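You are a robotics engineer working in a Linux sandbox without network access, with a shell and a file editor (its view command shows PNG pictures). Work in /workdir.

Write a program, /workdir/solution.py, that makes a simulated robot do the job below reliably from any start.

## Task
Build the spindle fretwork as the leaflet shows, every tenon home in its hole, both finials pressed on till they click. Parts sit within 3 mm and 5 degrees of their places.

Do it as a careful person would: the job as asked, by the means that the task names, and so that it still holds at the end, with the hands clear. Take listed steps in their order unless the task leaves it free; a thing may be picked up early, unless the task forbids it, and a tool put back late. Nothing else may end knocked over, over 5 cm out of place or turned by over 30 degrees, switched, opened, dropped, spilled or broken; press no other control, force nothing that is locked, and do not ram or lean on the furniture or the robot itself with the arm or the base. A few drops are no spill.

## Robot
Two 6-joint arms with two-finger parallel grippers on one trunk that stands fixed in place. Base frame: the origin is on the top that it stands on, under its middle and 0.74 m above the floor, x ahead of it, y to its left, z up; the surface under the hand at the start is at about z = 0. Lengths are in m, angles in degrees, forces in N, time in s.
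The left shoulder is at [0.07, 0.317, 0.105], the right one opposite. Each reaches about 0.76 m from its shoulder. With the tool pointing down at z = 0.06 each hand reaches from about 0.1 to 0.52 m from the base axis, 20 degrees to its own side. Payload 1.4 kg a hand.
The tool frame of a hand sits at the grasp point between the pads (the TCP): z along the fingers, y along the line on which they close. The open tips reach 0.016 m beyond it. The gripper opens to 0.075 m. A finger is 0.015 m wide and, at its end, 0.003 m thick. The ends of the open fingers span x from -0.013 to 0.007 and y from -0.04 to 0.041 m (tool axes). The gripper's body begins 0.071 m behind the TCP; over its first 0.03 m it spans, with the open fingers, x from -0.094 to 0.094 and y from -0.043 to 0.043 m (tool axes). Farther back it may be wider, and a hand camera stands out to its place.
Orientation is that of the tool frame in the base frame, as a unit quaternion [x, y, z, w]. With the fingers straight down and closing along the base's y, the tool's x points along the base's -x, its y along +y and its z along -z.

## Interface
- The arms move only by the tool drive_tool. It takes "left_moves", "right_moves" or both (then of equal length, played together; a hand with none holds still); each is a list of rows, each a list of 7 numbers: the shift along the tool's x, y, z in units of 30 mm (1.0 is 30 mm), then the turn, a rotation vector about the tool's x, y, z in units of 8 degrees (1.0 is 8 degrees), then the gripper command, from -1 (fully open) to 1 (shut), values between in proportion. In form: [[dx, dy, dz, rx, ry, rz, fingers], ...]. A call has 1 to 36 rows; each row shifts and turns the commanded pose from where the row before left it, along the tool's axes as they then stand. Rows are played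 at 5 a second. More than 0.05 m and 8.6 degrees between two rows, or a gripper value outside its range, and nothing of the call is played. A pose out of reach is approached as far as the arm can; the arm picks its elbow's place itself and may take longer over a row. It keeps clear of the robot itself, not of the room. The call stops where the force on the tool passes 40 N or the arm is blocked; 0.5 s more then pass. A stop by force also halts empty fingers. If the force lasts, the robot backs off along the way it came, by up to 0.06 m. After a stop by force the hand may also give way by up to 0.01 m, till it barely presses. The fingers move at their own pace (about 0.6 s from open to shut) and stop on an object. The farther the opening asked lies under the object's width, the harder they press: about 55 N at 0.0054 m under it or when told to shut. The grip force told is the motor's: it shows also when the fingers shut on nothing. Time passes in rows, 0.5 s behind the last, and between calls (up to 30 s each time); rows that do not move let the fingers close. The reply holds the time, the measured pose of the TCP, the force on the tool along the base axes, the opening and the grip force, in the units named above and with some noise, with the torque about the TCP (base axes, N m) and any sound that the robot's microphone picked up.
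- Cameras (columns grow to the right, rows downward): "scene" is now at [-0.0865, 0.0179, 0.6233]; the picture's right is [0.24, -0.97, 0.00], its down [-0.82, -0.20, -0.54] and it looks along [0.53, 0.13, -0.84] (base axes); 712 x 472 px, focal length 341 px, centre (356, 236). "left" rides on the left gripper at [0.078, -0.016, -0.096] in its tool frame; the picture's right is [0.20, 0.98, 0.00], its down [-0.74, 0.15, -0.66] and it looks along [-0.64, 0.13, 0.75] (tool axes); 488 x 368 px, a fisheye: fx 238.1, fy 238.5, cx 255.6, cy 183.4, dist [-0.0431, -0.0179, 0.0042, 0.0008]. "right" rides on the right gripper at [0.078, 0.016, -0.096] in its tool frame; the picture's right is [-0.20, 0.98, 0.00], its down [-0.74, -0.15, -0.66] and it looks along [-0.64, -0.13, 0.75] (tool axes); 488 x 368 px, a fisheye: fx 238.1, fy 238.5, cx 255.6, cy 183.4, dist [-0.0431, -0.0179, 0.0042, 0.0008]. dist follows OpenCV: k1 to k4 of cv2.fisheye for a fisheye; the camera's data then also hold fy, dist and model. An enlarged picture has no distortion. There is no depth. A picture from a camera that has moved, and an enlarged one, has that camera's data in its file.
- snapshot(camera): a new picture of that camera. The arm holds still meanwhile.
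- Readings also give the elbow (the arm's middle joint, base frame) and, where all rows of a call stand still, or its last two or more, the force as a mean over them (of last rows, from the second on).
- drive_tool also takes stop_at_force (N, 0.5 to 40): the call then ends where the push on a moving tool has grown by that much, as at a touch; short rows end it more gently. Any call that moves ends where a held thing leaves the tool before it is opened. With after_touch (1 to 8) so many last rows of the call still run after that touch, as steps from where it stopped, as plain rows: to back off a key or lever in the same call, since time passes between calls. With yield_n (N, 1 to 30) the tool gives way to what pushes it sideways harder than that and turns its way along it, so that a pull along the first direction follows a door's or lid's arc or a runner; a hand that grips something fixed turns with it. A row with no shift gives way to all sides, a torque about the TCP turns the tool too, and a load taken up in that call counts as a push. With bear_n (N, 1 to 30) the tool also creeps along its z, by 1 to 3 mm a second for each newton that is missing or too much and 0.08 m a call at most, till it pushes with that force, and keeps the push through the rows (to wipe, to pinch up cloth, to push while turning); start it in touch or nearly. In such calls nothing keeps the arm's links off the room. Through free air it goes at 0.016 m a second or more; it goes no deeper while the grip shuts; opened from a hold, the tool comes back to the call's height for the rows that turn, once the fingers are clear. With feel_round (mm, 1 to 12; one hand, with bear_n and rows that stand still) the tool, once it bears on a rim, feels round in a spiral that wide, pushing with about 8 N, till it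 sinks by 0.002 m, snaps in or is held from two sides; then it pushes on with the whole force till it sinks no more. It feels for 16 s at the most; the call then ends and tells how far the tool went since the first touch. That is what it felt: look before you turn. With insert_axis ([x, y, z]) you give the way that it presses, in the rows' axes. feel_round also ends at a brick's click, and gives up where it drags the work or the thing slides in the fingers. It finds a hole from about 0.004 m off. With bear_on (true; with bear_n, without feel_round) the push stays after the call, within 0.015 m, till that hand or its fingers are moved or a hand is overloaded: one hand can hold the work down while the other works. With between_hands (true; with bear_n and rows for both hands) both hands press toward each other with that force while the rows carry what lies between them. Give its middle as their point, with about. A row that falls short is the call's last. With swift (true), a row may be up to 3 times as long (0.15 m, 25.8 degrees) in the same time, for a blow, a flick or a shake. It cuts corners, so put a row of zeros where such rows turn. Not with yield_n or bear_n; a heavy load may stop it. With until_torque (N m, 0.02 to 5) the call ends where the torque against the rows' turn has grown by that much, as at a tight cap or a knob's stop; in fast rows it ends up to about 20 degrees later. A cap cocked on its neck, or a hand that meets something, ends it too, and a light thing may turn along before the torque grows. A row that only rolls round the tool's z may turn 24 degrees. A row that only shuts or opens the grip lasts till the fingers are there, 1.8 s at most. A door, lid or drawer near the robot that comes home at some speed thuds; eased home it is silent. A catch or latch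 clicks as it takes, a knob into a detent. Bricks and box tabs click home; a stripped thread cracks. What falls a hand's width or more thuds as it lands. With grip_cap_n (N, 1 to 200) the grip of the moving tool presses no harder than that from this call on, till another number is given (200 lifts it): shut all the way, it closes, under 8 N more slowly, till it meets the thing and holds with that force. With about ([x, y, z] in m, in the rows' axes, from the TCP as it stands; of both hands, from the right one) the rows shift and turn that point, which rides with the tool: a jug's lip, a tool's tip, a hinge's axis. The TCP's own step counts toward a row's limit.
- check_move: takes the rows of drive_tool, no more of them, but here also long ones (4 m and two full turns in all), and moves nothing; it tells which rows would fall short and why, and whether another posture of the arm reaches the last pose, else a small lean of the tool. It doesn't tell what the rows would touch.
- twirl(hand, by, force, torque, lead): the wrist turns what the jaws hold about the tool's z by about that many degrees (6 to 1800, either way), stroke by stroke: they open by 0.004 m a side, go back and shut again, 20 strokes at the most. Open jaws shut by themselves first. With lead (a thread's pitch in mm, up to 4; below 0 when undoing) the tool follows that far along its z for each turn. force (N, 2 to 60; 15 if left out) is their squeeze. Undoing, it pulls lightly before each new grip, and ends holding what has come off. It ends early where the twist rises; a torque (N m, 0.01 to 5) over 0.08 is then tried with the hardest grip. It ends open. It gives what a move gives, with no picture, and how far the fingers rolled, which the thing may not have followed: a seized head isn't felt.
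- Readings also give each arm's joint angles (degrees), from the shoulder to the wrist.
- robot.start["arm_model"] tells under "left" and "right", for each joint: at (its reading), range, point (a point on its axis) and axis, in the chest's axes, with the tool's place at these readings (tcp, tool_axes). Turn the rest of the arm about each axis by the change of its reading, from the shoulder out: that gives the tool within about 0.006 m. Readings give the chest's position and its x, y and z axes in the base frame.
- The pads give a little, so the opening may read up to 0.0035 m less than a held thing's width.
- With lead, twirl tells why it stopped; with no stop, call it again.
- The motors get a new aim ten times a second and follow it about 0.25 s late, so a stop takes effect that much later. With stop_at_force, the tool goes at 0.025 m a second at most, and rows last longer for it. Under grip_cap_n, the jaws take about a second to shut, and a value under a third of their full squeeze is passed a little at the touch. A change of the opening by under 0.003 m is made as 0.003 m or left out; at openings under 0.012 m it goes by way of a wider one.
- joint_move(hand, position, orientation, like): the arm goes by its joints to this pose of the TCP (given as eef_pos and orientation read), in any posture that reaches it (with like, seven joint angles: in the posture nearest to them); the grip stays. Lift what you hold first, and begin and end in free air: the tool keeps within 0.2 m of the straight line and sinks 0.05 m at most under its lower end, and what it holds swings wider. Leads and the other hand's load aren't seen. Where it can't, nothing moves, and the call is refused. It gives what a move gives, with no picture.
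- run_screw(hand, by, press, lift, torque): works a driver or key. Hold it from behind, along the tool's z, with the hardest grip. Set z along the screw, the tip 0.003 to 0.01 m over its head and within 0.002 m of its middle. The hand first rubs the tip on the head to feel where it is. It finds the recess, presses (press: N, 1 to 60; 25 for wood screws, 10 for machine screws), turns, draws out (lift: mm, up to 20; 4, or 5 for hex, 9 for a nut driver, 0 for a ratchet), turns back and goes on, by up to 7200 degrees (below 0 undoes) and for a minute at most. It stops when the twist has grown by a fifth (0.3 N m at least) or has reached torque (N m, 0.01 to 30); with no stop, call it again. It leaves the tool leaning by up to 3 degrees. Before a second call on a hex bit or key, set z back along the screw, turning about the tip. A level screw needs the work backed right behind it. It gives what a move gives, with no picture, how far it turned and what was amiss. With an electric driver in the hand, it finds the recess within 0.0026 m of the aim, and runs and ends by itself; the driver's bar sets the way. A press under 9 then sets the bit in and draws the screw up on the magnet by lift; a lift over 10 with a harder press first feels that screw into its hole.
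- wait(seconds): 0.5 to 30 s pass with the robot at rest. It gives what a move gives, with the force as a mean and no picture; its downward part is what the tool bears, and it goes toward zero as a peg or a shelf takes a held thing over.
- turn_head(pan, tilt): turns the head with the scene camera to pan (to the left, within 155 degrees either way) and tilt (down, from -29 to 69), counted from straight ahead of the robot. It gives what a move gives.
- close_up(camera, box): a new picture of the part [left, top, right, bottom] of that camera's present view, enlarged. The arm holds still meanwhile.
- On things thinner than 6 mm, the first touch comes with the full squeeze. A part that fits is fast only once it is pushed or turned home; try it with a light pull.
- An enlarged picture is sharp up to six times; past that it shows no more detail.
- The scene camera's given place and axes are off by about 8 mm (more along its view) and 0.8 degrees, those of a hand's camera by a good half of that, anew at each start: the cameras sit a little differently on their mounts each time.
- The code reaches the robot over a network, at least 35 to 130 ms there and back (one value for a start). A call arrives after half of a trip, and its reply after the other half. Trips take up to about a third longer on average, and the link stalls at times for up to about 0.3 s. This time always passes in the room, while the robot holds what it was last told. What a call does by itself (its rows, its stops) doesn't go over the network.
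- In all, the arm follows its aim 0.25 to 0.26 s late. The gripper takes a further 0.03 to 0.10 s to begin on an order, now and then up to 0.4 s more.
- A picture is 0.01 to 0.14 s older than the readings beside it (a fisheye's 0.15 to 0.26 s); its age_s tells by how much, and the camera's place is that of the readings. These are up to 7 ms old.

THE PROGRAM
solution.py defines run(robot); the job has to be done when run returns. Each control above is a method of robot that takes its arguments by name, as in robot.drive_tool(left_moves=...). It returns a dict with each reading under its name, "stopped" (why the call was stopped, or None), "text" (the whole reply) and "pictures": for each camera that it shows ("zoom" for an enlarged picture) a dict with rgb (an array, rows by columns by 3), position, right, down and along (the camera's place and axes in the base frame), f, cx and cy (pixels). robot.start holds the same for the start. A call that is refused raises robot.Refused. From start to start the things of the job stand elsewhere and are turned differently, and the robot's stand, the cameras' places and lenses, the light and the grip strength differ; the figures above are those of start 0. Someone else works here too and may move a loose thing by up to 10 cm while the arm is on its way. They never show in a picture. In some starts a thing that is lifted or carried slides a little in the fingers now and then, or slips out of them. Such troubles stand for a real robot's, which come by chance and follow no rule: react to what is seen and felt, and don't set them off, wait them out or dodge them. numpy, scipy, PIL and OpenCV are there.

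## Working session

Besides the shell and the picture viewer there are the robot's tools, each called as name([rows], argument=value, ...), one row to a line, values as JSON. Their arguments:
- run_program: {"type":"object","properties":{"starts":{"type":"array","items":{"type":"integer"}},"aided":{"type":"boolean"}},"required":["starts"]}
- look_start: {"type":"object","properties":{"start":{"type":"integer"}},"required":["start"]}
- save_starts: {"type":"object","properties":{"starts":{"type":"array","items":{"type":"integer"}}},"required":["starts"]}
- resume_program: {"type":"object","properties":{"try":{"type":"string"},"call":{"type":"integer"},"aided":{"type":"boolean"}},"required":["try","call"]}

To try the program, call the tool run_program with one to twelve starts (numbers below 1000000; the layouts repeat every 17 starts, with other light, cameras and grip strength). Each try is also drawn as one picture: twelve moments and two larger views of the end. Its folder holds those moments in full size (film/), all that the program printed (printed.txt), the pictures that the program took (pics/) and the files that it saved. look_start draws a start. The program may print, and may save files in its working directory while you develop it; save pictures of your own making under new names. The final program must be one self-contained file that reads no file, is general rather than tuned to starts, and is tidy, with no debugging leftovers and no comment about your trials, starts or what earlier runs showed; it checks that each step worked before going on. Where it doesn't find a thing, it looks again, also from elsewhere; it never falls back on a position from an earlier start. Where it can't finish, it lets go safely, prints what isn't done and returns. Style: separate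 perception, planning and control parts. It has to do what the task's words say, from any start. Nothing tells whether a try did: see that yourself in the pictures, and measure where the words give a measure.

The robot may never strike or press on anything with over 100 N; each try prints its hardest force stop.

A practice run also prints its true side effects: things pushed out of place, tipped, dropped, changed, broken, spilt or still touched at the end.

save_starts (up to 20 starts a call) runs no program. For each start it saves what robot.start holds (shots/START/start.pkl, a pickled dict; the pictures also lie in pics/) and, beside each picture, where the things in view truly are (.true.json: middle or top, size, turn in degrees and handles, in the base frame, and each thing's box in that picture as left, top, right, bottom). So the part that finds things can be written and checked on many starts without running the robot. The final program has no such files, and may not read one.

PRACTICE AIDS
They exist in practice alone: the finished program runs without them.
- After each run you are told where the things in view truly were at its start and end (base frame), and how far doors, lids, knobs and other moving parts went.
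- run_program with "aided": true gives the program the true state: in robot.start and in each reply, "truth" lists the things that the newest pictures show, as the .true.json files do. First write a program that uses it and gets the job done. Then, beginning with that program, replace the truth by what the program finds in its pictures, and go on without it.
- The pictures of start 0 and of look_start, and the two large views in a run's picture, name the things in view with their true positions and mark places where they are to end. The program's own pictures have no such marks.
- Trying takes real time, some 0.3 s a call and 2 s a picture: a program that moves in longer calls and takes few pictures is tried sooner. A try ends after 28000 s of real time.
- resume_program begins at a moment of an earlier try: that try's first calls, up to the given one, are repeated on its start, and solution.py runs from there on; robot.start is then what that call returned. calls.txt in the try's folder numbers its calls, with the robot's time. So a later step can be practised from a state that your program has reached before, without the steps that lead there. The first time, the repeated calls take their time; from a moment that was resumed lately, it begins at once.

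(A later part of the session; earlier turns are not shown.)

```bash
cd /workdir; cat src/a_geometry.py src/b_arm.py
```

```text
"""Builds the spindle fretwork: posts, spindles, dowels, balls, top rail, finials.

Parts of this file: geometry, arm model, perception, planning, control, the job.
Lengths are in metres and angles in radians unless a name says otherwise.
Poses are 4 x 4 matrices; small changes of pose are (shift, rotation vector).
"""
import functools
import itertools

import cv2
import numpy as np
from scipy.spatial import ConvexHull
from scipy.spatial.distance import cdist
from scipy.spatial.transform import Rotation

# ======================================================================================
# Geometry
# ======================================================================================

MM = 1e-3
DEG = np.pi / 180
UP = np.array([0.0, 0.0, 1.0])
OUTLINE, CREASE, RIM, GREY = range(4)


def unit(v):
    return v / (np.linalg.norm(v, axis=-1, keepdims=True) + 1e-12)


def heading(angle):
    return np.array([np.cos(angle), np.sin(angle), 0.0])


def rot_x(a):
    c, s = np.cos(a), np.sin(a)
    return np.array([[1, 0, 0], [0, c, -s], [0, s, c]])


def rot_y(a):
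    c, s = np.cos(a), np.sin(a)
    return np.array([[c, 0, s], [0, 1, 0], [-s, 0, c]])


def rot_z(a):
    c, s = np.cos(a), np.sin(a)
    return np.array([[c, -s, 0], [s, c, 0], [0, 0, 1]])


def rot_exp(w):
    return cv2.Rodrigues(np.array(w, float))[0]


def rot_log(R):
    w = 0.5 * np.array([R[2, 1] - R[1, 2], R[0, 2] - R[2, 0], R[1, 0] - R[0, 1]])
    sine, cosine = np.linalg.norm(w), (np.trace(R) - 1) / 2
    if cosine < -0.9:
        return Rotation.from_matrix(R).as_rotvec()
    return w if sine < 1e-9 else w * np.arctan2(sine, cosine) / sine


def angle_between(a, b):
    return np.arctan2(np.linalg.norm(np.cross(a, b)), np.dot(a, b))


def rot_onto(a, b):
    """The shortest turn that takes direction a to direction b."""
    axis = np.cross(a, b)
    if np.linalg.norm(axis) < 1e-9:
        axis = np.cross(a, [0.6, 0.8, 0.0]) + np.cross(a, [0.0, 0.0, 0.1])
    return rot_exp(unit(axis) * angle_between(a, b))


def pose(R=None, p=None):
    T = np.eye(4)
    if R is not None:
        T[:3, :3] = R
    if p is not None:
        T[:3, 3] = p
    return T


def inverse(T):
    return pose(T[:3, :3].T, -T[:3, :3].T @ T[:3, 3])


def carry(T, points):
    return np.asarray(points, float) @ T[:3, :3].T + T[:3, 3]


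def pose_exp(change):
    return pose(rot_exp(change[3:]), change[:3])


def pose_log(T):
    return np.r_[T[:3, 3], rot_log(T[:3, :3])]


def shifted(T, shift):
    return pose(T[:3, :3], T[:3, 3] + shift)


def blend(A, B, t):
    turn = rot_log(A[:3, :3].T @ B[:3, :3])
    return pose(A[:3, :3] @ rot_exp(t * turn), (1 - t) * A[:3, 3] + t * B[:3, 3])


def spread(shift, turn):
    """Covariance of a pose from its deviations in mm and degrees (one or three of each)."""
    return np.diag(np.r_[np.ones(3) * shift * MM, np.ones(3) * turn * DEG] ** 2)


def respread(cov, T):
    """Covariance of pose F @ T, given that of pose F."""
    R, p = T[:3, :3], T[:3, 3]
    A = np.zeros((6, 6))
    A[:3, :3] = A[3:, 3:] = R.T
    A[:3, 3:] = R.T @ np.cross(np.eye(3), p).T
    return A @ cov @ A.T


class Turned:
    """A solid of revolution about z. The profile (radius, height; mm) runs counter-clockwise."""

    CELL = 0.25 * MM
    BORDER = 25 * MM

    def __init__(self, profile):
        self.profile = np.array(profile, float) * MM
        self.steps = np.diff(self.profile, axis=0)
        self.normals = unit(self.steps[:, ::-1] * [1, -1])
        self.radius = self.profile[:, 0].max()
        self.low, self.high = self.profile[:, 1].min(), self.profile[:, 1].max()
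        self.middle = np.array([0, 0, (self.low + self.high) / 2])
        self.reach = np.hypot(self.radius, (self.high - self.low) / 2)
        self.field = self._distance_field()

    def _distance_field(self):
        r, h = np.meshgrid(np.arange(0, self.radius + self.BORDER, self.CELL),
                           np.arange(self.low - self.BORDER, self.high + self.BORDER, self.CELL))
        nearest, inside = np.full(r.shape, np.inf), np.zeros(r.shape, bool)
        for (r0, h0), (dr, dh) in zip(self.profile, self.steps):
            t = np.clip(((r - r0) * dr + (h - h0) * dh) / (dr * dr + dh * dh), 0, 1)
            nearest = np.minimum(nearest, np.hypot(r - r0 - t * dr, h - h0 - t * dh))
            if dh:
                inside ^= ((h0 > h) != (h0 + dh > h)) & (r < r0 + (h - h0) * dr / dh)
        return np.where(inside, -nearest, nearest)

    def distance(self, points):
        r = np.hypot(points[..., 0], points[..., 1]) / self.CELL
        h = (points[..., 2] - self.low + self.BORDER) / self.CELL
        col = np.clip(np.rint(r), 0, self.field.shape[1] - 1)
        row = np.clip(np.rint(h), 0, self.field.shape[0] - 1)
        return self.field[row.astype(int), col.astype(int)] + 0.8 * self.CELL * np.hypot(r - col, h - row)

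    def hides(self, eye, points, margin):
        """Which points have their line of sight to the eye cut by this solid, grown by margin."""
        ray, size = eye - points, self.radius + max(margin, 0)
        a = (ray[:, :2] ** 2).sum(1) + 1e-12
        mid = -(ray[:, :2] * points[:, :2]).sum(1) / a
        half = np.sqrt(np.maximum(mid ** 2 - ((points[:, :2] ** 2).sum(1) - size ** 2) / a, 0))
        ends = (np.array([self.low - margin, self.high + margin]) - points[:, 2:]) / (ray[:, 2:] + 1e-12)
        first = np.maximum(np.maximum(mid - half, ends.min(1)), 2 * max(margin, 0) / np.linalg.norm(ray, axis=1))
        last = np.minimum(np.minimum(mid + half, ends.max(1)), 1)
        hit = last > first
        t = first[hit, None] + (last - first)[hit, None] * np.linspace(0.02, 0.98, 20)
        hit[hit] = self.distance(points[hit, None] + t[..., None] * ray[hit, None]).min(1, initial=1) < margin
        return hit

    def contour(self, eye, step):
        """Edge points seen from the eye: (points, tangents, outward directions, kinds)."""
        away, bearing = max(np.hypot(eye[0], eye[1]), 1e-6), np.arctan2(eye[1], eye[0])
        count, ring = len(self.steps), np.allclose(self.profile[0], self.profile[-1])
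        pieces = []

        def spin(rh, angles):
            return np.c_[rh[..., 0] * np.cos(angles), rh[..., 0] * np.sin(angles), rh[..., 1] + 0 * angles]

        for i, (start, run, normal) in enumerate(zip(self.profile, self.steps, self.normals)):
            if normal[0] > 0.05:
                cosine = (normal @ start - normal[1] * eye[2]) / (normal[0] * away)
                n = max(1, round(np.linalg.norm(run) / step))
                for side in (-1, 1) if abs(cosine) < 0.97 else ():
                    angles = np.full(n, bearing + side * np.arccos(cosine))
                    along = start + run * ((np.arange(n) + 0.5) / n)[:, None]
                    pieces.append((spin(along, angles), spin(run, angles), spin(normal, angles), np.full(n, OUTLINE)))
            if i == 0 and not ring:
                continue
            before = self.normals[(i - 1) % count]
            bend = np.arctan2(before[0] * normal[1] - before[1] * normal[0], before @ normal)
            n = max(12, round(2 * np.pi * start[0] / step))
            angles = (np.arange(n) + 0.5) * 2 * np.pi / n
            sight = np.c_[away * np.cos(angles) - start[0], np.full(n, eye[2] - start[1])]
            facing = sight @ np.array([before, normal]).T > 0
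            bore = min(before[0], normal[0]) < -0.95
            outline = (facing[:, 0] != facing[:, 1]) & (bend > 0)
            crease = facing.all(1) & (bend > 0) & (bore or bend > 60 * DEG)
            keep = outline | crease
            angles = angles[keep] + bearing
            outward = np.array([-1.0, 0.0]) if bore else before + normal
            kinds = np.where(bore, RIM, np.where(outline[keep], OUTLINE, CREASE))
            pieces.append((spin(start, angles), spin(np.array([1.0, 0.0]), angles + np.pi / 2),
                           spin(outward, angles), kinds))
        pieces = [np.concatenate(column) for column in zip(*pieces)]
        seen = ~self.hides(eye, pieces[0], -0.3 * MM)
        return [column[seen] for column in pieces]

    def spheres(self):
        """Balls (x, y, z, radius) that stand in for the solid in clearance checks."""
        heights = np.linspace(self.low + 4 * MM, self.high - 4 * MM, max(2, int((self.high - self.low) / (8 * MM))))
        probes = np.c_[np.full(len(heights), self.radius), 0 * heights, heights]
        return np.c_[probes * UP, self.radius - np.maximum(self.distance(probes), 0)]


class Convex:
    """The convex hull of some corners."""

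    def __init__(self, corners):
        self.corners = np.array(corners, float)
        self.faces = np.unique(ConvexHull(self.corners).equations.round(7), axis=0)
        self.middle = (self.corners.min(0) + self.corners.max(0)) / 2
        self.reach = np.linalg.norm(self.corners - self.middle, axis=1).max()

    def distance(self, points):
        return (points @ self.faces[:, :3].T + self.faces[:, 3]).max(-1)

    def hides(self, eye, points, margin):
        ray = eye - points
        height = points @ self.faces[:, :3].T + self.faces[:, 3] - margin
        slope = ray @ self.faces[:, :3].T + 1e-12
        t = -height / slope
        first = np.maximum(np.where(slope < 0, t, 0).max(1), 4 * max(margin, 0) / np.linalg.norm(ray, axis=1))
        return np.minimum(np.where(slope > 0, t, 1).min(1), 1) > first


class Bar(Convex):
    """A block, long in x, with its origin under its middle and a row of holes in its top."""

    def __init__(self, size, holes=(), bore=0.0):
        self.size = np.array(size, float) * MM
        self.half = self.size / 2
        self.holes = np.array([[x * MM, 0, self.size[2]] for x in holes]).reshape(-1, 3)
        self.bore = bore * MM
        super().__init__(np.array(list(itertools.product((-1, 1), (-1, 1), (0, 2)))) * self.half)

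    def distance(self, points):
        beyond = np.abs(points - self.middle) - self.half
        return np.linalg.norm(np.maximum(beyond, 0), axis=-1) + np.minimum(beyond.max(-1), 0)

    def contour(self, eye, step):
        axes, sight, pieces = np.eye(3), eye - self.middle, []
        for a, sb, sc in itertools.product(range(3), (-1, 1), (-1, 1)):
            b, c = (a + 1) % 3, (a + 2) % 3
            facing = int(sb * sight[b] > self.half[b]) + int(sc * sight[c] > self.half[c])
            if facing:
                n = max(4, round(self.size[a] / step / (2 if a == 0 else 1)))
                outward = sb * axes[b] + sc * axes[c]
                along = ((np.arange(n) + 0.5) / n * 2 - 1)[:, None] * axes[a]
                pieces.append((self.middle + (along + outward) * self.half, np.tile(axes[a], (n, 1)),
                               np.tile(outward, (n, 1)), np.full(n, OUTLINE if facing == 1 else CREASE)))
        n = max(12, round(2 * np.pi * self.bore / step))
        spokes = np.array([heading(a) for a in np.arange(n) * 2 * np.pi / n])
        for hole in self.holes if sight[2] > self.half[2] else ():
            pieces.append((hole + self.bore * spokes, np.cross(UP, spokes), -spokes, np.full(n, RIM)))
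        return [np.concatenate(column) for column in zip(*pieces)]

    def spheres(self):
        r = self.half[2]
        grid = itertools.product(np.linspace(r - self.half[0], self.half[0] - r, 25), (r - self.half[1], 0, self.half[1] - r))
        return np.array([[x, y, r, r] for x, y in grid])


class Jaws:
    """The outline of both open fingers in the tool's frame, as the hand's camera sees it; corners are those of one (mm)."""

    def __init__(self, corners):
        self.corners = [np.array(corners) * (1, sign, 1) * MM for sign in (-1, 1)]
        self.middle, self.reach = np.zeros(3), 50 * MM

    def contour(self, eye, step):
        pieces = []
        for corners in self.corners:
            for start, end in zip(corners, corners[1:]):
                n = max(2, round(np.linalg.norm(end - start) / step / (1 if end[2] + start[2] > 0 else 2)))
                points = start + (end - start) * ((np.arange(n) + 0.5) / n)[:, None]
                pieces.append((points, np.tile(unit(end - start), (n, 1)), points - corners.mean(0), np.full(n, GREY)))
        return [np.concatenate(column) for column in zip(*pieces)]


class Cloud:
    """A set of balls (x, y, z, radius)."""

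    def __init__(self, balls):
        self.balls = np.asarray(balls, float)
        self.middle = self.balls[:, :3].mean(0)
        self.reach = (np.linalg.norm(self.balls[:, :3] - self.middle, axis=1) + self.balls[:, 3]).max()

    def distance(self, points):
        return (cdist(points, self.balls[:, :3]) - self.balls[:, 3]).min(1)

    def hides(self, eye, points, margin):
        rays, centres = unit(points - eye), self.balls[:, :3] - eye
        along = rays @ centres.T
        near = (centres ** 2).sum(1) - along ** 2 < (self.balls[:, 3] + margin) ** 2
        return (near & (along > 0) & (along < np.linalg.norm(points - eye, axis=1)[:, None])).any(1)


# The kit. Rods have their origin at the lower shoulder, balls in the middle, finials at the mouth.
TENON = [(0, -19), (3.3, -19), (5, -16), (5, 0)]
TIP = [(5, 138), (2.6, 143), (0, 143)]


def dowel_shape(collar):
    return Turned(TENON + [(8.8, 0), (8.8, 8.2), (6.5, 13.7), (6.5, collar - 6), (9.5, collar - 2), (9.5, collar),
                           (5, collar)] + TIP)


SHAPES = {
    "post": Turned(TENON + [(14, 0), (14, 26), (9, 33.4), (12.4, 50), (12.4, 80), (9, 97), (14, 104.2), (14, 130),
                            (4.7, 130), (4.7, 155), (2.4, 160), (0, 160)]),
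    "spindle": Turned(TENON + [(8.6, 0), (8.8, 12.3), (6, 18.3), (11.5, 40), (6, 87.7), (9, 96.6), (7, 103.8), (7, 129),
                               (5, 129)] + TIP),
    "low dowel": dowel_shape(30),
    "high dowel": dowel_shape(72),
    "ball": Turned([(5.3, -11.5), (6.8, -13)] + [(15 * np.cos(a), 15 * np.sin(a)) for a in np.linspace(-60, 60, 11) * DEG]
                   + [(6.8, 13), (5.3, 11.5), (5.3, -11.5)]),
    "finial": Turned([(0, 14), (5.2, 14), (5.2, 1), (6.2, 0), (12, 0), (12, 12.3), (8, 16), (12, 24.4), (9, 33.7), (1.2, 41),
                      (0, 41)]),
    "bottom rail": Bar((350, 70, 24), range(-150, 151, 50), 5.3),
    "top rail": Bar((350, 40, 18), range(-150, 151, 50), 5.5),
    "rack": Bar((260, 60, 26), (-99, -33, 33, 99), 5.3),
    "fingers": Jaws([(-44.8, 39.2, -28), (-6.9, 37.2, 14.3), (4.4, 37.8, 16.7), (6.4, 39.8, 15), (5.8, 44.9, -11.4),
                     (6.1, 57.3, -42)]),
}
RODS = ("post", "spindle", "low dowel", "high dowel")


# ======================================================================================
# The arm's build
# ======================================================================================

SIDES = {"left": 1.0, "right": -1.0}
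LOWEST = np.array([-148, -88, 2, -88, -88, -118]) * DEG
HIGHEST = np.array([148, 118, 175, 88, 88, 118]) * DEG
SHOULDER, UPPER_ARM, FOREARM, WRIST, TCP = np.array(
    [(20, 0, 0), (0, 0, 264), (-60, 0, 245), (0, 0, 74), (44, 0, 166.3)]) * MM
JOINTS = [(np.zeros(3), 2), (SHOULDER, 1), (UPPER_ARM, 1), (FOREARM, 1), (WRIST, 0), (np.zeros(3), 2)]
JOINT_GIVE = np.array([0, 0, 0, 1, 1, 1]) / 5.5  # radians per N m; only the wrist is soft enough to count
PARKED = {side: np.array([128 * sign, 5, 72, 85, 0, 0]) * DEG for side, sign in SIDES.items()}
AT_WORK = np.array([0, 25, 73, 82, 0, 0]) * DEG
WIDEST_GAP = 75 * MM


def arm_foot(side):
    return np.array([0.06, 0.3 * SIDES[side], 0.105])


def link_poses(side, joints):
    """The frames behind each of the six joints and the tool's frame, for one or many postures."""
    cosines, sines = np.cos(joints), np.sin(joints)
    frames = [pose(p=arm_foot(side))]
    for k, (offset, axis) in enumerate(JOINTS):
        a, b = (axis + 1) % 3, (axis + 2) % 3
        step = np.zeros(cosines.shape[:-1] + (4, 4))
        step[..., axis, axis] = step[..., 3, 3] = 1
        step[..., a, a] = step[..., b, b] = cosines[..., k]
        step[..., a, b], step[..., b, a], step[..., :3, 3] = -sines[..., k], sines[..., k], offset
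        frames.append(frames[-1] @ step)
    return frames[1:] + [frames[-1] @ pose(p=TCP)]


def tool_pose(side, joints):
    return link_poses(side, joints)[-1]


def joints_for(side, T):
    """The posture that brings the tool to pose T, or None if that is too far away."""
    wrist = T[:3, 3] - T[:3, :3] @ TCP - arm_foot(side)
    yaw = np.arctan2(wrist[1], wrist[0])
    R = rot_z(-yaw) @ T[:3, :3]
    swing, pitch = -np.arcsin(np.clip(R[1, 2], -1, 1)), np.arctan2(R[0, 2], R[2, 2])
    pitch += 2 * np.pi if pitch < -np.pi / 2 else 0
    rest = rot_x(-swing) @ rot_y(-pitch) @ R
    out = np.hypot(wrist[0], wrist[1]) - SHOULDER[0] - WRIST[2] * np.sin(pitch)
    high = wrist[2] - WRIST[2] * np.cos(pitch)
    upper, fore = UPPER_ARM[2], np.linalg.norm(FOREARM)
    cosine = (out ** 2 + high ** 2 - upper ** 2 - fore ** 2) / (2 * upper * fore)
    if abs(cosine) > 1:
        return None
    bend = np.arccos(cosine)
    lean = np.arctan2(out, high) - np.arctan2(fore * np.sin(bend), upper + fore * cosine)
    elbow = bend + np.arctan2(-FOREARM[0], FOREARM[2])
    return np.array([yaw, lean, elbow, pitch - lean - elbow, swing, np.arctan2(rest[1, 0], rest[0, 0])])


def joint_room(side, joints):
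    """How far (radians) postures stay from the joints' stops, a straight elbow and the arm's own axis."""
    wrist = link_poses(side, joints)[4][..., :2, 3] - arm_foot(side)[:2]
    outward = wrist[..., 0] * np.cos(joints[..., 0]) + wrist[..., 1] * np.sin(joints[..., 0])
    stops = np.minimum(joints - LOWEST, HIGHEST - joints).min(-1)
    return np.minimum(stops, np.minimum((joints[..., 2] - 28 * DEG) / 2, (outward - 0.06) / 0.2))


def joint_levers(side, joints):
    """The torque on each joint for each component of a force at the TCP and a torque about it."""
    frames = link_poses(side, joints)
    axes = np.array([frame[:3, axis] for frame, (_, axis) in zip(frames, JOINTS)])
    return np.c_[np.cross(axes, frames[-1][:3, 3] - np.array(frames[:6])[:, :3, 3]), axes]


def string_of_balls(start, end, count):
    return np.linspace(start, end, count) * MM


LINK_BALLS = {
    0: string_of_balls((0, 0, -70, 48), (20, 0, 0, 55), 3),
    1: string_of_balls((0, 0, 40, 45), (0, 0, 264, 48), 7),
    2: string_of_balls((-45, 0, 20, 45), (-60, 0, 245, 40), 8),
    3: np.r_[string_of_balls((-35, 0, 35, 36), (-35, 0, 74, 36), 2), string_of_balls((-70, 0, 74, 34), (0, 0, 74, 36), 2)],
}
POLE = Cloud(string_of_balls((0, 0, 0, 50), (0, 0, 600, 45), 16))

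# A finger in rows from tip to root: z, least x, greatest x, thickness (mm, tool frame).
FINGER = np.array([(16, -5, 4, 3), (0, -18, 5, 4.5), (-16, -34, 6, 7.5), (-62, -94, 8, 22)], float)


def finger_hulls(gap):
    """Both fingers as convex pieces in the tool's frame."""
    return [Convex([(x * MM, sign * (gap / 2 + y * MM), z * MM)
                    for z, least, most, thick in rows for x in (least, most) for y in (0, thick)])
            for sign in (-1, 1) for rows in (FINGER[:3], FINGER[2:])]


@functools.lru_cache(maxsize=None)
def hand_balls(side, gap_mm):
    """Balls that stand in for the hand, in the tool's frame; the camera and its stalk come last."""
    balls = []
    for z in (14.5, 9, 3, -4, -12, -21, -31, -42, -54):
        least, most, thick = (np.interp(-z, -FINGER[:, 0], FINGER[:, k]) for k in (1, 2, 3))
        across = np.linspace(least + thick / 2, most - thick / 2, 2 + int((most - least) / max(thick, 8)))
        balls += [(x, sign * (gap_mm + thick) / 2, z, thick / 2) for x in across for sign in (-1, 1)]
    half = max(32, gap_mm / 2 + 14)
    balls += [(x, y, -79, 16) for x in np.linspace(-80, -7, 4) for y in np.linspace(-half, half, 5)]
    balls += [(-44, 0, z, 33) for z in (-105, -130)]
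    balls += list(np.linspace((-5, 0, -123, 8), (88, -16 * SIDES[side], -106, 8), 9)) + [(88, -16 * SIDES[side], -106, 18)]
    return np.array(balls) * MM


def arm_balls(side, joints, gap, load=()):
    """Centres (postures by balls by 3) and radii for the whole arm; load holds further balls in the tool's frame."""
    frames = link_poses(side, np.atleast_2d(joints))
    groups = {**LINK_BALLS, 6: np.r_[hand_balls(side, round(gap / MM)), np.reshape(load, (-1, 4))]}
    centres = [balls[:, :3] @ frames[k][:, :3, :3].transpose(0, 2, 1) + frames[k][:, None, :3, 3] for k, balls in groups.items()]
    return np.concatenate(centres, 1), np.concatenate([balls[:, 3] for balls in groups.values()])
```

```bash
cd /workdir; cat src/c1_align.py src/c2_belief.py
```

```text
# ======================================================================================
# Perception: laying a shape over a picture
# ======================================================================================

def woodness(rgb):
    """How much redder than grey each colour is: near 0 on the table, 0.3 to 0.6 on wood."""
    return (2 * rgb[..., 0] - rgb[..., 1] - rgb[..., 2]) / (rgb.sum(-1) + 12)


def is_wood(redness):
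    return np.clip((redness - 0.08) / 0.12, 0, 1)


class View:
    """A distortion-free picture. Points handed to it are in its camera's frame."""

    def __init__(self, picture, balance):
        self.focal, self.centre = picture["f"], np.array([picture["cx"], picture["cy"]])
        self.size = np.array(picture["rgb"].shape[1::-1])
        self.rgb = cv2.GaussianBlur(picture["rgb"].astype(np.float32), (0, 0), 0.9) * np.float32(balance)
        red, green, blue = cv2.split(self.rgb)
        self.colour = cv2.merge([(red + green + blue) / 3, 1.2 * (red - blue), 1.2 * (red - green)])
        self.traits = cv2.merge([np.log(self.colour[..., 0] + 10), woodness(self.rgb)])

    def project(self, points):
        return points[..., :2] / np.maximum(points[..., 2:], 5 * MM) * self.focal + self.centre

    def holds(self, pixels, border=3):
        return ((pixels > border) & (pixels < self.size - 1 - border)).all(-1)

    @staticmethod
    def read(image, pixels):
        return cv2.remap(image, pixels.astype(np.float32), None, cv2.INTER_LINEAR, borderMode=cv2.BORDER_REPLICATE)

    def edge_likeness(self, pixels, normals, kinds, across):
        """From 0 to 1: how well the colours on both sides of each pixel suit an edge of that kind."""
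        inner, outer, deep = (self.read(self.traits, pixels + k * across * normals) for k in (-1, 1, -2.5))
        darker, redder = inner[..., 0] - outer[..., 0], inner[..., 1] - outer[..., 1]
        contrast = np.tanh(np.hypot(darker / 0.25, redder / 0.15))
        parting = np.clip(redder / 0.15, 0, 1)
        likeness = np.where(kinds == OUTLINE, contrast * (0.6 + 0.4 * parting), 0.6 * contrast * (1 - 0.7 * parting))
        likeness = np.where(kinds == RIM, np.tanh(np.maximum(darker, 0) / 0.35), likeness)
        # Colour washes out at the very edge of a dark part and is lost in deep shadow.
        wood, black = is_wood(inner[..., 1]), np.clip((np.log(40) - inner[..., 0]) / 0.5, 0, 1)
        may_be_wood = np.maximum(wood, 0.75 * np.maximum(is_wood(deep[..., 1]), black))
        return np.where(kinds == GREY, contrast * (1 - wood) * np.where(darker < 0, 1, 0.6), likeness * may_be_wood)


def camera_pose(picture):
    u, _, v = np.linalg.svd(np.c_[picture["right"], picture["down"], picture["along"]])
    return pose(u @ v, picture["position"])


class Trace:
    """The edges that a shape at pose T should show in a view; screens are (shape, pose) that may hide it."""

    def __init__(self, view, shape, T, screens=(), pitch=5.0):
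        self.view, self.T = view, T
        eye = inverse(T)[:3, 3]
        self.scale = view.focal / max(np.linalg.norm(eye - shape.middle), 0.06)
        points, tangents, outward, kinds = shape.contour(eye, max(pitch / self.scale, shape.reach / 120))
        seen = carry(T, points)
        keep = (seen[:, 2] > 0.02) & view.holds(view.project(seen))
        self.share = keep.mean() if len(keep) else 0.0
        for screen, place in screens:
            back = inverse(place)
            keep[keep] = ~screen.hides(back[:3, 3], carry(back, seen[keep]), 1.2 * MM)
        self.open_share = keep.mean() if len(keep) else 0.0
        self.points, self.kinds, seen = points[keep], kinds[keep], seen[keep]
        self.pixels = view.project(seen)
        along = unit(view.project(seen + 1e-4 * tangents[keep] @ T[:3, :3].T) - self.pixels)
        out = view.project(seen + 1e-4 * outward[keep] @ T[:3, :3].T) - self.pixels
        self.normals = along[:, ::-1] * [1, -1]
        self.normals *= np.where((self.normals * out).sum(1) < 0, -1, 1)[:, None]
        pull = np.c_[self.normals, -(self.normals * seen[:, :2]).sum(1) / seen[:, 2]] * view.focal / seen[:, 2:] @ T[:3, :3]
        self.slopes = np.c_[pull, np.cross(self.points, pull)]

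    def __len__(self):
        return len(self.points)

    def likeness(self, poses, across, most=140):
        """Mean edge likeness of these edge points for each of many poses."""
        pick = slice(None, None, 1 + len(self) // most)
        scores = []
        for part in np.array_split(poses, 1 + len(poses) // 4000):
            pixels = self.view.project(self.points[pick] @ part[:, :3, :3].transpose(0, 2, 1) + part[:, None, :3, 3])
            score = self.view.edge_likeness(pixels, self.normals[pick], self.kinds[pick], across)
            scores.append(np.where(self.view.holds(pixels, 0), score, 0.2).mean(1))
        return np.concatenate(scores)

    def find_edges(self, leeway):
        """For each edge point, the offset (pixels, outward) of the best edge near it and a weight."""
        view, rows = self.view, np.arange(len(self))
        t = np.arange(-int(2.5 * leeway) - 3, int(2.5 * leeway) + 4)
        normals = self.normals[:, None]
        line, side = self.pixels[:, None] + normals * t[:, None], normals[..., ::-1] * [1.5, -1.5]
        colours = sum(view.read(view.colour, line + k * side) for k in (-1, 0, 1))
        steep = np.linalg.norm(colours[:, 2:] - colours[:, :-2], axis=2)
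        peaks = (steep[:, 1:-1] >= steep[:, 2:]) & (steep[:, 1:-1] > steep[:, :-2])
        sharp = np.tanh(steep[:, 1:-1] / (colours[:, 2:-2, 0] + 40) / 0.1)
        merit = peaks * sharp * view.edge_likeness(line[:, 2:-2], normals, self.kinds[:, None], 2.5 + view.focal / 2500)
        best = (merit * np.exp(-0.5 * (t[2:-2] / leeway) ** 2)).argmax(1)
        a, b, c = (steep[rows, best + k] for k in range(3))
        return t[best + 2] + np.clip(0.5 * (a - c) / np.minimum(a - 2 * b + c, -1e-6), -1, 1), np.tanh(merit[rows, best] / 0.3)


class Fit:
    """A shape's pose T in a view, with what the edges alone say about its change from the anchor pose."""

    def __init__(self, T, anchor=None, information=None, pull=None, quality=0.0, edges=0, surprise=0.0, open_share=0.0):
        self.T, self.anchor, self.information, self.pull = T, anchor, information, pull
        self.quality, self.edges, self.surprise, self.open_share = quality, edges, surprise, open_share

    @property
    def merit(self):
        return self.quality - 0.004 * self.surprise

    @property
    def in_sight(self):
        return self.edges >= 25

    @property
    def good(self):
        return self.in_sight and self.quality > 0.55 and self.surprise < 25

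    @property
    def fair(self):
        return self.in_sight and self.quality > 0.42 and self.surprise < 12


def many_poses(T, changes):
    poses = np.tile(np.eye(4), (len(changes), 1, 1))
    poses[:, :3, :3], poses[:, :3, 3] = Rotation.from_rotvec(changes[:, 3:]).as_matrix(), changes[:, :3]
    return T @ poses


def search(trace, cov):
    """Likely poses around the traced one, by a random search that narrows; also the leeway left (pixels)."""
    values, vectors = np.linalg.eigh(cov)
    root = vectors * np.sqrt(np.maximum(values, 0))
    effect, mix = np.linalg.eigh(root.T @ trace.slopes.T @ trace.slopes @ root / len(trace))
    effect, modes = np.sqrt(np.maximum(effect, 1e-9)), root @ mix
    level = effect.max()
    if level < 2.5:
        return [trace.T], max(2.0, 1.5 * level)
    rng = np.random.default_rng(0)
    kept, draws = np.zeros((1, 6)), int(np.clip(12 * np.prod(np.maximum(effect / 6, 1)), 400, 4000))
    while level > 1.5:
        noise = rng.normal(size=(draws, 6)) * np.minimum(1.3 * level / effect, 1.3) * (effect > 0.7)
        trial = np.r_[kept, kept[np.arange(draws) % len(kept)] + noise]
        across = float(np.clip(level / 2, 2, max(2, 3.5 * MM * trace.scale)))
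        score = trace.likeness(many_poses(trace.T, trial @ modes.T), across) - 0.003 * (trial ** 2).sum(1)
        kept, level = [], level * 0.55
        for candidate in trial[np.argsort(-score)[:150]]:
            if len(kept) < 8 and all(np.linalg.norm((candidate - other) * effect) > 0.7 * level + 2 for other in kept):
                kept.append(candidate)
        kept, draws = np.array(kept), 500
    return list(many_poses(trace.T, kept[:3] @ modes.T)), 4.0


def refine(view, shape, expected, cov, T, screens, leeway):
    """Pulls the pose T onto the nearest edges, held by the expected pose and its covariance."""
    stiffness = np.zeros((7, 7))
    stiffness[:6, :6], stiffness[6, 6] = np.linalg.inv(cov + spread(0.01, 0.001)), 1 / 0.3 ** 2
    for leeway in (leeway, leeway, 0.7 * leeway + 0.5, 2.2, 1.8, 1.5):
        trace = Trace(view, shape, T, screens)
        if len(trace) < 12:
            return Fit(T)
        offsets, merit = trace.find_edges(leeway)
        slopes = np.c_[trace.slopes, np.isin(trace.kinds, (OUTLINE, GREY))]
        gone, step = np.r_[pose_log(inverse(expected) @ T), 0], np.zeros(7)
        noise = np.hypot(0.3, 0.06 * MM * trace.scale) * np.sqrt(max(1, len(trace) / 80))
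        for _ in range(5):
            weights = merit / (1 + ((offsets - slopes @ step) / (0.45 * leeway)) ** 2) ** 1.5 / noise ** 2
            information = (slopes.T * weights) @ slopes
            step = np.linalg.solve(information + stiffness, (slopes.T * weights) @ offsets - stiffness @ gone)
        T = T @ pose_exp(step[:6])
    pull = (slopes.T * weights) @ offsets
    bias = information[:6, 6] / (information[6, 6] + stiffness[6, 6])
    telling = np.where((trace.kinds == CREASE) | (trace.kinds == RIM) & isinstance(shape, Turned), 0.2, 1.0)
    close = np.abs(offsets - slopes @ step) < 0.9 + 0.1 * MM * trace.scale
    total = (gone + step)[:6]
    return Fit(T, trace.T, information[:6, :6] - np.outer(bias, information[6, :6]), pull[:6] - bias * pull[6],
               np.average(close * merit, weights=telling), len(trace), total @ stiffness[:6, :6] @ total, trace.open_share)


def align(view, shape, expected, cov, screens=()):
    """The best fit of a shape that is expected at some pose, give or take the covariance."""
    target = carry(expected, shape.middle)

    def in_the_way(screen, T):
        middle = carry(T, screen.middle)
        along = np.clip(middle @ target / (target @ target), 0, 1)
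        return np.linalg.norm(middle - along * target) < screen.reach + shape.reach + 0.02

    screens = [screen for screen in screens if in_the_way(*screen)]
    trace = Trace(view, shape, expected, screens)
    if len(trace) < 12:
        return Fit(expected)
    roam = cov.copy()
    if isinstance(shape, Turned):
        roam[5], roam[:, 5] = 0, 0
    starts, leeway = search(trace, roam)
    return max((refine(view, shape, expected, cov, T, screens, leeway) for T in starts), key=lambda fit: fit.merit)


# ======================================================================================
# Perception: what the program believes
# ======================================================================================

class Unknown:
    """Six numbers that are being estimated: a pose or a set of joint angles."""

    def __init__(self, value, first_row):
        self.value, self.rows = value, np.arange(first_row, first_row + 6)

    def nudged(self, change):
        return self.value + change if self.value.ndim == 1 else self.value @ pose_exp(change)


class Table:
    """The frame that everything else is counted from."""

    unknowns = ()

    @staticmethod
    def pose():
        return np.eye(4)


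TABLE = Table()


def relative(frame, other):
    """The pose of other as seen from frame."""
    return inverse(frame.pose()) @ other.pose()


class Belief:
    """One Kalman filter over the errors of arms and cameras and the places of all things."""

    def __init__(self):
        self.unknowns, self.cov = [], np.zeros((0, 0))

    def add(self, value, cov):
        self.unknowns.append(Unknown(value, len(self.cov)))
        self.cov = np.pad(self.cov, (0, 6))
        self.loosen(self.unknowns[-1], cov)
        return self.unknowns[-1]

    def loosen(self, unknown, cov):
        self.cov[np.ix_(unknown.rows, unknown.rows)] += cov

    def fade(self, unknown, share, cov):
        """Keeps only that share of what is known; the rest returns to the covariance given."""
        self.cov[unknown.rows] *= share
        self.cov[:, unknown.rows] *= share
        self.loosen(unknown, (1 - share ** 2) * cov)

    def linearise(self, frame, other):
        """The relative pose of two frames and how it changes with each unknown."""
        T, slopes = relative(frame, other), np.zeros((6, len(self.cov)))
        back = inverse(T)
        for unknown in set(frame.unknowns) ^ set(other.unknowns):
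            value = unknown.value
            for row, change in zip(unknown.rows, np.eye(6) * 1e-6):
                unknown.value = unknown.nudged(change)
                slopes[:, row] = pose_log(back @ relative(frame, other)) / 1e-6
                unknown.value = value
        return T, slopes

    def predict(self, frame, other):
        T, slopes = self.linearise(frame, other)
        return T, slopes @ self.cov @ slopes.T

    def fuse(self, frame, other, anchor, information, pull):
        """Takes in a measurement of the relative pose, given as information and pull about the anchor pose."""
        before, total = [unknown.value for unknown in self.unknowns], np.zeros(len(self.cov))
        for _ in range(3):
            T, slopes = self.linearise(frame, other)
            gain = self.cov @ slopes.T @ np.linalg.inv(np.eye(6) + information @ slopes @ self.cov @ slopes.T)
            total = gain @ (pull - information @ (pose_log(inverse(anchor) @ T) - slopes @ total))
            for unknown, value in zip(self.unknowns, before):
                unknown.value = value
                unknown.value = unknown.nudged(total[unknown.rows])
        self.cov -= gain @ information @ slopes @ self.cov
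        self.cov = (self.cov + self.cov.T) / 2

    def hand_over(self, thing, parent):
        """From now on the thing rides on another parent; it stays where it is."""
        thing.place.value, slopes = self.linearise(parent, thing)
        thing.parent = parent
        self.cov[thing.place.rows] = slopes @ self.cov
        self.cov[:, thing.place.rows] = self.cov @ slopes.T

    def set_down(self, thing, parent, place, cov):
        """Forgets where the thing was and takes it to be at that place on its parent."""
        thing.parent, thing.place.value = parent, place
        self.fade(thing.place, 0.0, cov)


class Thing:
    """A part or a rack, at some place on its parent: the table, another thing or a hand."""

    def __init__(self, belief, kind, parent, place, cov):
        self.kind, self.shape, self.parent = kind, SHAPES[kind], parent
        self.place = belief.add(place, cov)
        self.home, self.clicked, self.moved_aside, self.presses = False, False, False, 0

    @property
    def unknowns(self):
        return self.parent.unknowns + (self.place,)

    def pose(self):
        return self.parent.pose() @ self.place.value

    def middle(self):
        return carry(self.pose(), self.shape.middle)

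    def outline(self, low=-1.0):
        """Points in the table's frame that span the thing; of a rod, only from that height on."""
        shape = self.shape
        if isinstance(shape, Bar):
            points = itertools.product(np.linspace(-1, 1, 12) * shape.half[0], (-shape.half[1], shape.half[1]), (0, shape.size[2]))
        else:
            heights = np.linspace(max(low, shape.low), shape.high, 8)
            points = [shape.radius * heading(a * np.pi / 3) + height * UP for a in range(6) for height in heights]
        return carry(self.pose(), list(points))

    def ends(self):
        """The points of the thing's frame that lead the way into its seat."""
        return self.shape.holes[[0, -1]] * [1, 1, 0] if isinstance(self.shape, Bar) else self.shape.low * UP[None]

    def rides_on(self, frame):
        return self.parent is frame or isinstance(self.parent, Thing) and self.parent.rides_on(frame)


class Arm:
    """Where a tool truly is: its readings, plus joint offsets, a shifted foot and a drift that comes with moving."""

    DRIFT = spread(1.4, 0.28)

    def __init__(self, belief, side, readings):
        self.belief, self.side, self.gap, self.learnt = belief, side, readings[side + "_finger_gap"], False
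        self.offsets = belief.add(np.zeros(6), np.diag(np.array([1.0, 1.0, 1.2, 3.2, 1.8, 3.0]) * DEG) ** 2)
        self.foot = belief.add(pose(p=arm_foot(side)), spread((16, 7, 7), (0.35, 0.6, 0.1)))
        self.drift = belief.add(np.eye(4), self.DRIFT)
        self.unknowns = (self.offsets, self.foot, self.drift)
        # These errors largely cancel at the finger tips in a working posture.
        self.joints = AT_WORK
        belief.fuse(TABLE, self, self.pose(), np.diag([1, 1, 1, 0, 0, 0]) / (6 * MM) ** 2, np.zeros(6))
        self.joints = joints_for(side, self.read_tool(readings))

    def read_tool(self, readings):
        turn = Rotation.from_quat(readings[self.side + "_orientation"]).as_matrix()
        return pose(turn, readings[self.side + "_eef_pos"])

    def reading(self):
        return tool_pose(self.side, self.joints)

    def moved_to(self, reading):
        joints = joints_for(self.side, reading)
        if joints is not None:
            share = np.exp(-np.linalg.norm(joints - self.joints) / (45 * DEG))
            self.drift.value = blend(np.eye(4), self.drift.value, share)
            self.belief.fade(self.drift, share, self.DRIFT)
            self.joints = joints

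    def footing(self):
        return self.foot.value @ pose(p=-arm_foot(self.side))

    def pose(self):
        return self.footing() @ tool_pose(self.side, self.joints + self.offsets.value) @ self.drift.value

    def joints_at(self, T):
        """The joint readings at which the tool truly has pose T, or None."""
        joints = joints_for(self.side, inverse(self.footing()) @ T @ inverse(self.drift.value))
        return None if joints is None else joints - self.offsets.value

    def balls_at(self, joints, gap, load=()):
        centres, radii = arm_balls(self.side, joints + self.offsets.value, gap, load)
        return carry(self.footing(), centres), radii

    def body(self, joints=None):
        centres, radii = self.balls_at(self.joints if joints is None else joints, self.gap)
        return Cloud(np.c_[centres[0], radii])


class Camera:
    """A camera on a hand, or the scene camera on the table's frame, a little off its told place."""

    def __init__(self, belief, name, picture, parent):
        self.name, self.parent, self.lens = name, parent, picture
        self.size = np.array(picture["rgb"].shape[1::-1])
        self.balance = None
        self.told = camera_pose(picture) if parent is TABLE else inverse(parent.reading()) @ camera_pose(picture)
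        self.mount = belief.add(self.told, spread((6, 6, 13), 0.6) if parent is TABLE else spread((3.2, 3.2, 7), 0.35))
        self.unknowns = parent.unknowns + (self.mount,)
        self.fingers = None if parent is TABLE else Thing(belief, "fingers", parent, np.eye(4), spread((0.4, 0.3, 0.7), 0.15))

    def pose(self):
        return self.parent.pose() @ self.mount.value

    def pixels(self, points):
        """Where points of the camera's frame lie in its plain picture."""
        lens, aside = self.lens, np.linalg.norm(points[..., :2], axis=-1, keepdims=True) + 1e-9
        angle = np.arctan2(aside, points[..., 2:])
        if lens.get("model") == "fisheye":
            angle = np.minimum(angle, 80 * DEG)
            out = angle * (1 + sum(k * angle ** (2 * n + 2) for n, k in enumerate(lens["dist"])))
        else:
            out = np.tan(np.minimum(angle, 85 * DEG))
        return points[..., :2] / aside * out * lens["f"] + [lens["cx"], lens["cy"]]

    def covers(self, points):
        pixels = self.pixels(points)
        ahead = points[..., 2] > np.cos(52 * DEG) * np.linalg.norm(points, axis=-1)
        return ((pixels > 2) & (pixels < self.size - 2)).all(-1) & ahead


class World:
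    """The arms, the cameras, the things found so far and the spots on the table that they have covered."""

    def __init__(self, start):
        self.belief, self.things, self.ground = Belief(), [], []
        self.arms = {side: Arm(self.belief, side, start) for side in SIDES}
        self.cameras = {name: Camera(self.belief, name, start["pictures"][name], self.arms.get(name, TABLE))
                        for name in ("scene", *SIDES)}

    def add(self, kind, parent, place, cov):
        self.things.append(Thing(self.belief, kind, parent, place, cov))
        return self.things[-1]

    def forget(self, thing):
        self.things = [other for other in self.things if other is not thing and not other.rides_on(thing)]

    def carry_over(self, riders, old, new):
        """Puts what rode on a bar on that bar as it was found anew, which may be end for end."""
        turn = pose(rot_z(np.pi if relative(old, new)[0, 0] < 0 else 0))
        for rider in riders:
            if rider.parent is old:
                rider.parent, rider.place.value = new, turn @ rider.place.value
        self.things += riders

    def all_of(self, *kinds):
        return [thing for thing in self.things if thing.kind in kinds]

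    def all_on(self, parent):
        return [thing for thing in self.things if thing.parent is parent]

    def riders(self, frame):
        return [thing for thing in self.things if thing.rides_on(frame)]

    def screens(self, camera, but=None):
        """All that may block the view of that camera: (shape, pose in the camera's frame)."""
        back = inverse(camera.pose())
        return [(thing.shape, back @ thing.pose()) for thing in self.things if thing is not but] + self.arm_screens(camera)

    def arm_screens(self, camera):
        back, found = inverse(camera.pose()), []
        for arm in self.arms.values():
            if arm is camera.parent:
                found += [(hull, back @ arm.pose()) for hull in finger_hulls(arm.gap)]
            else:
                found.append((arm.body(), back))
        return found
```

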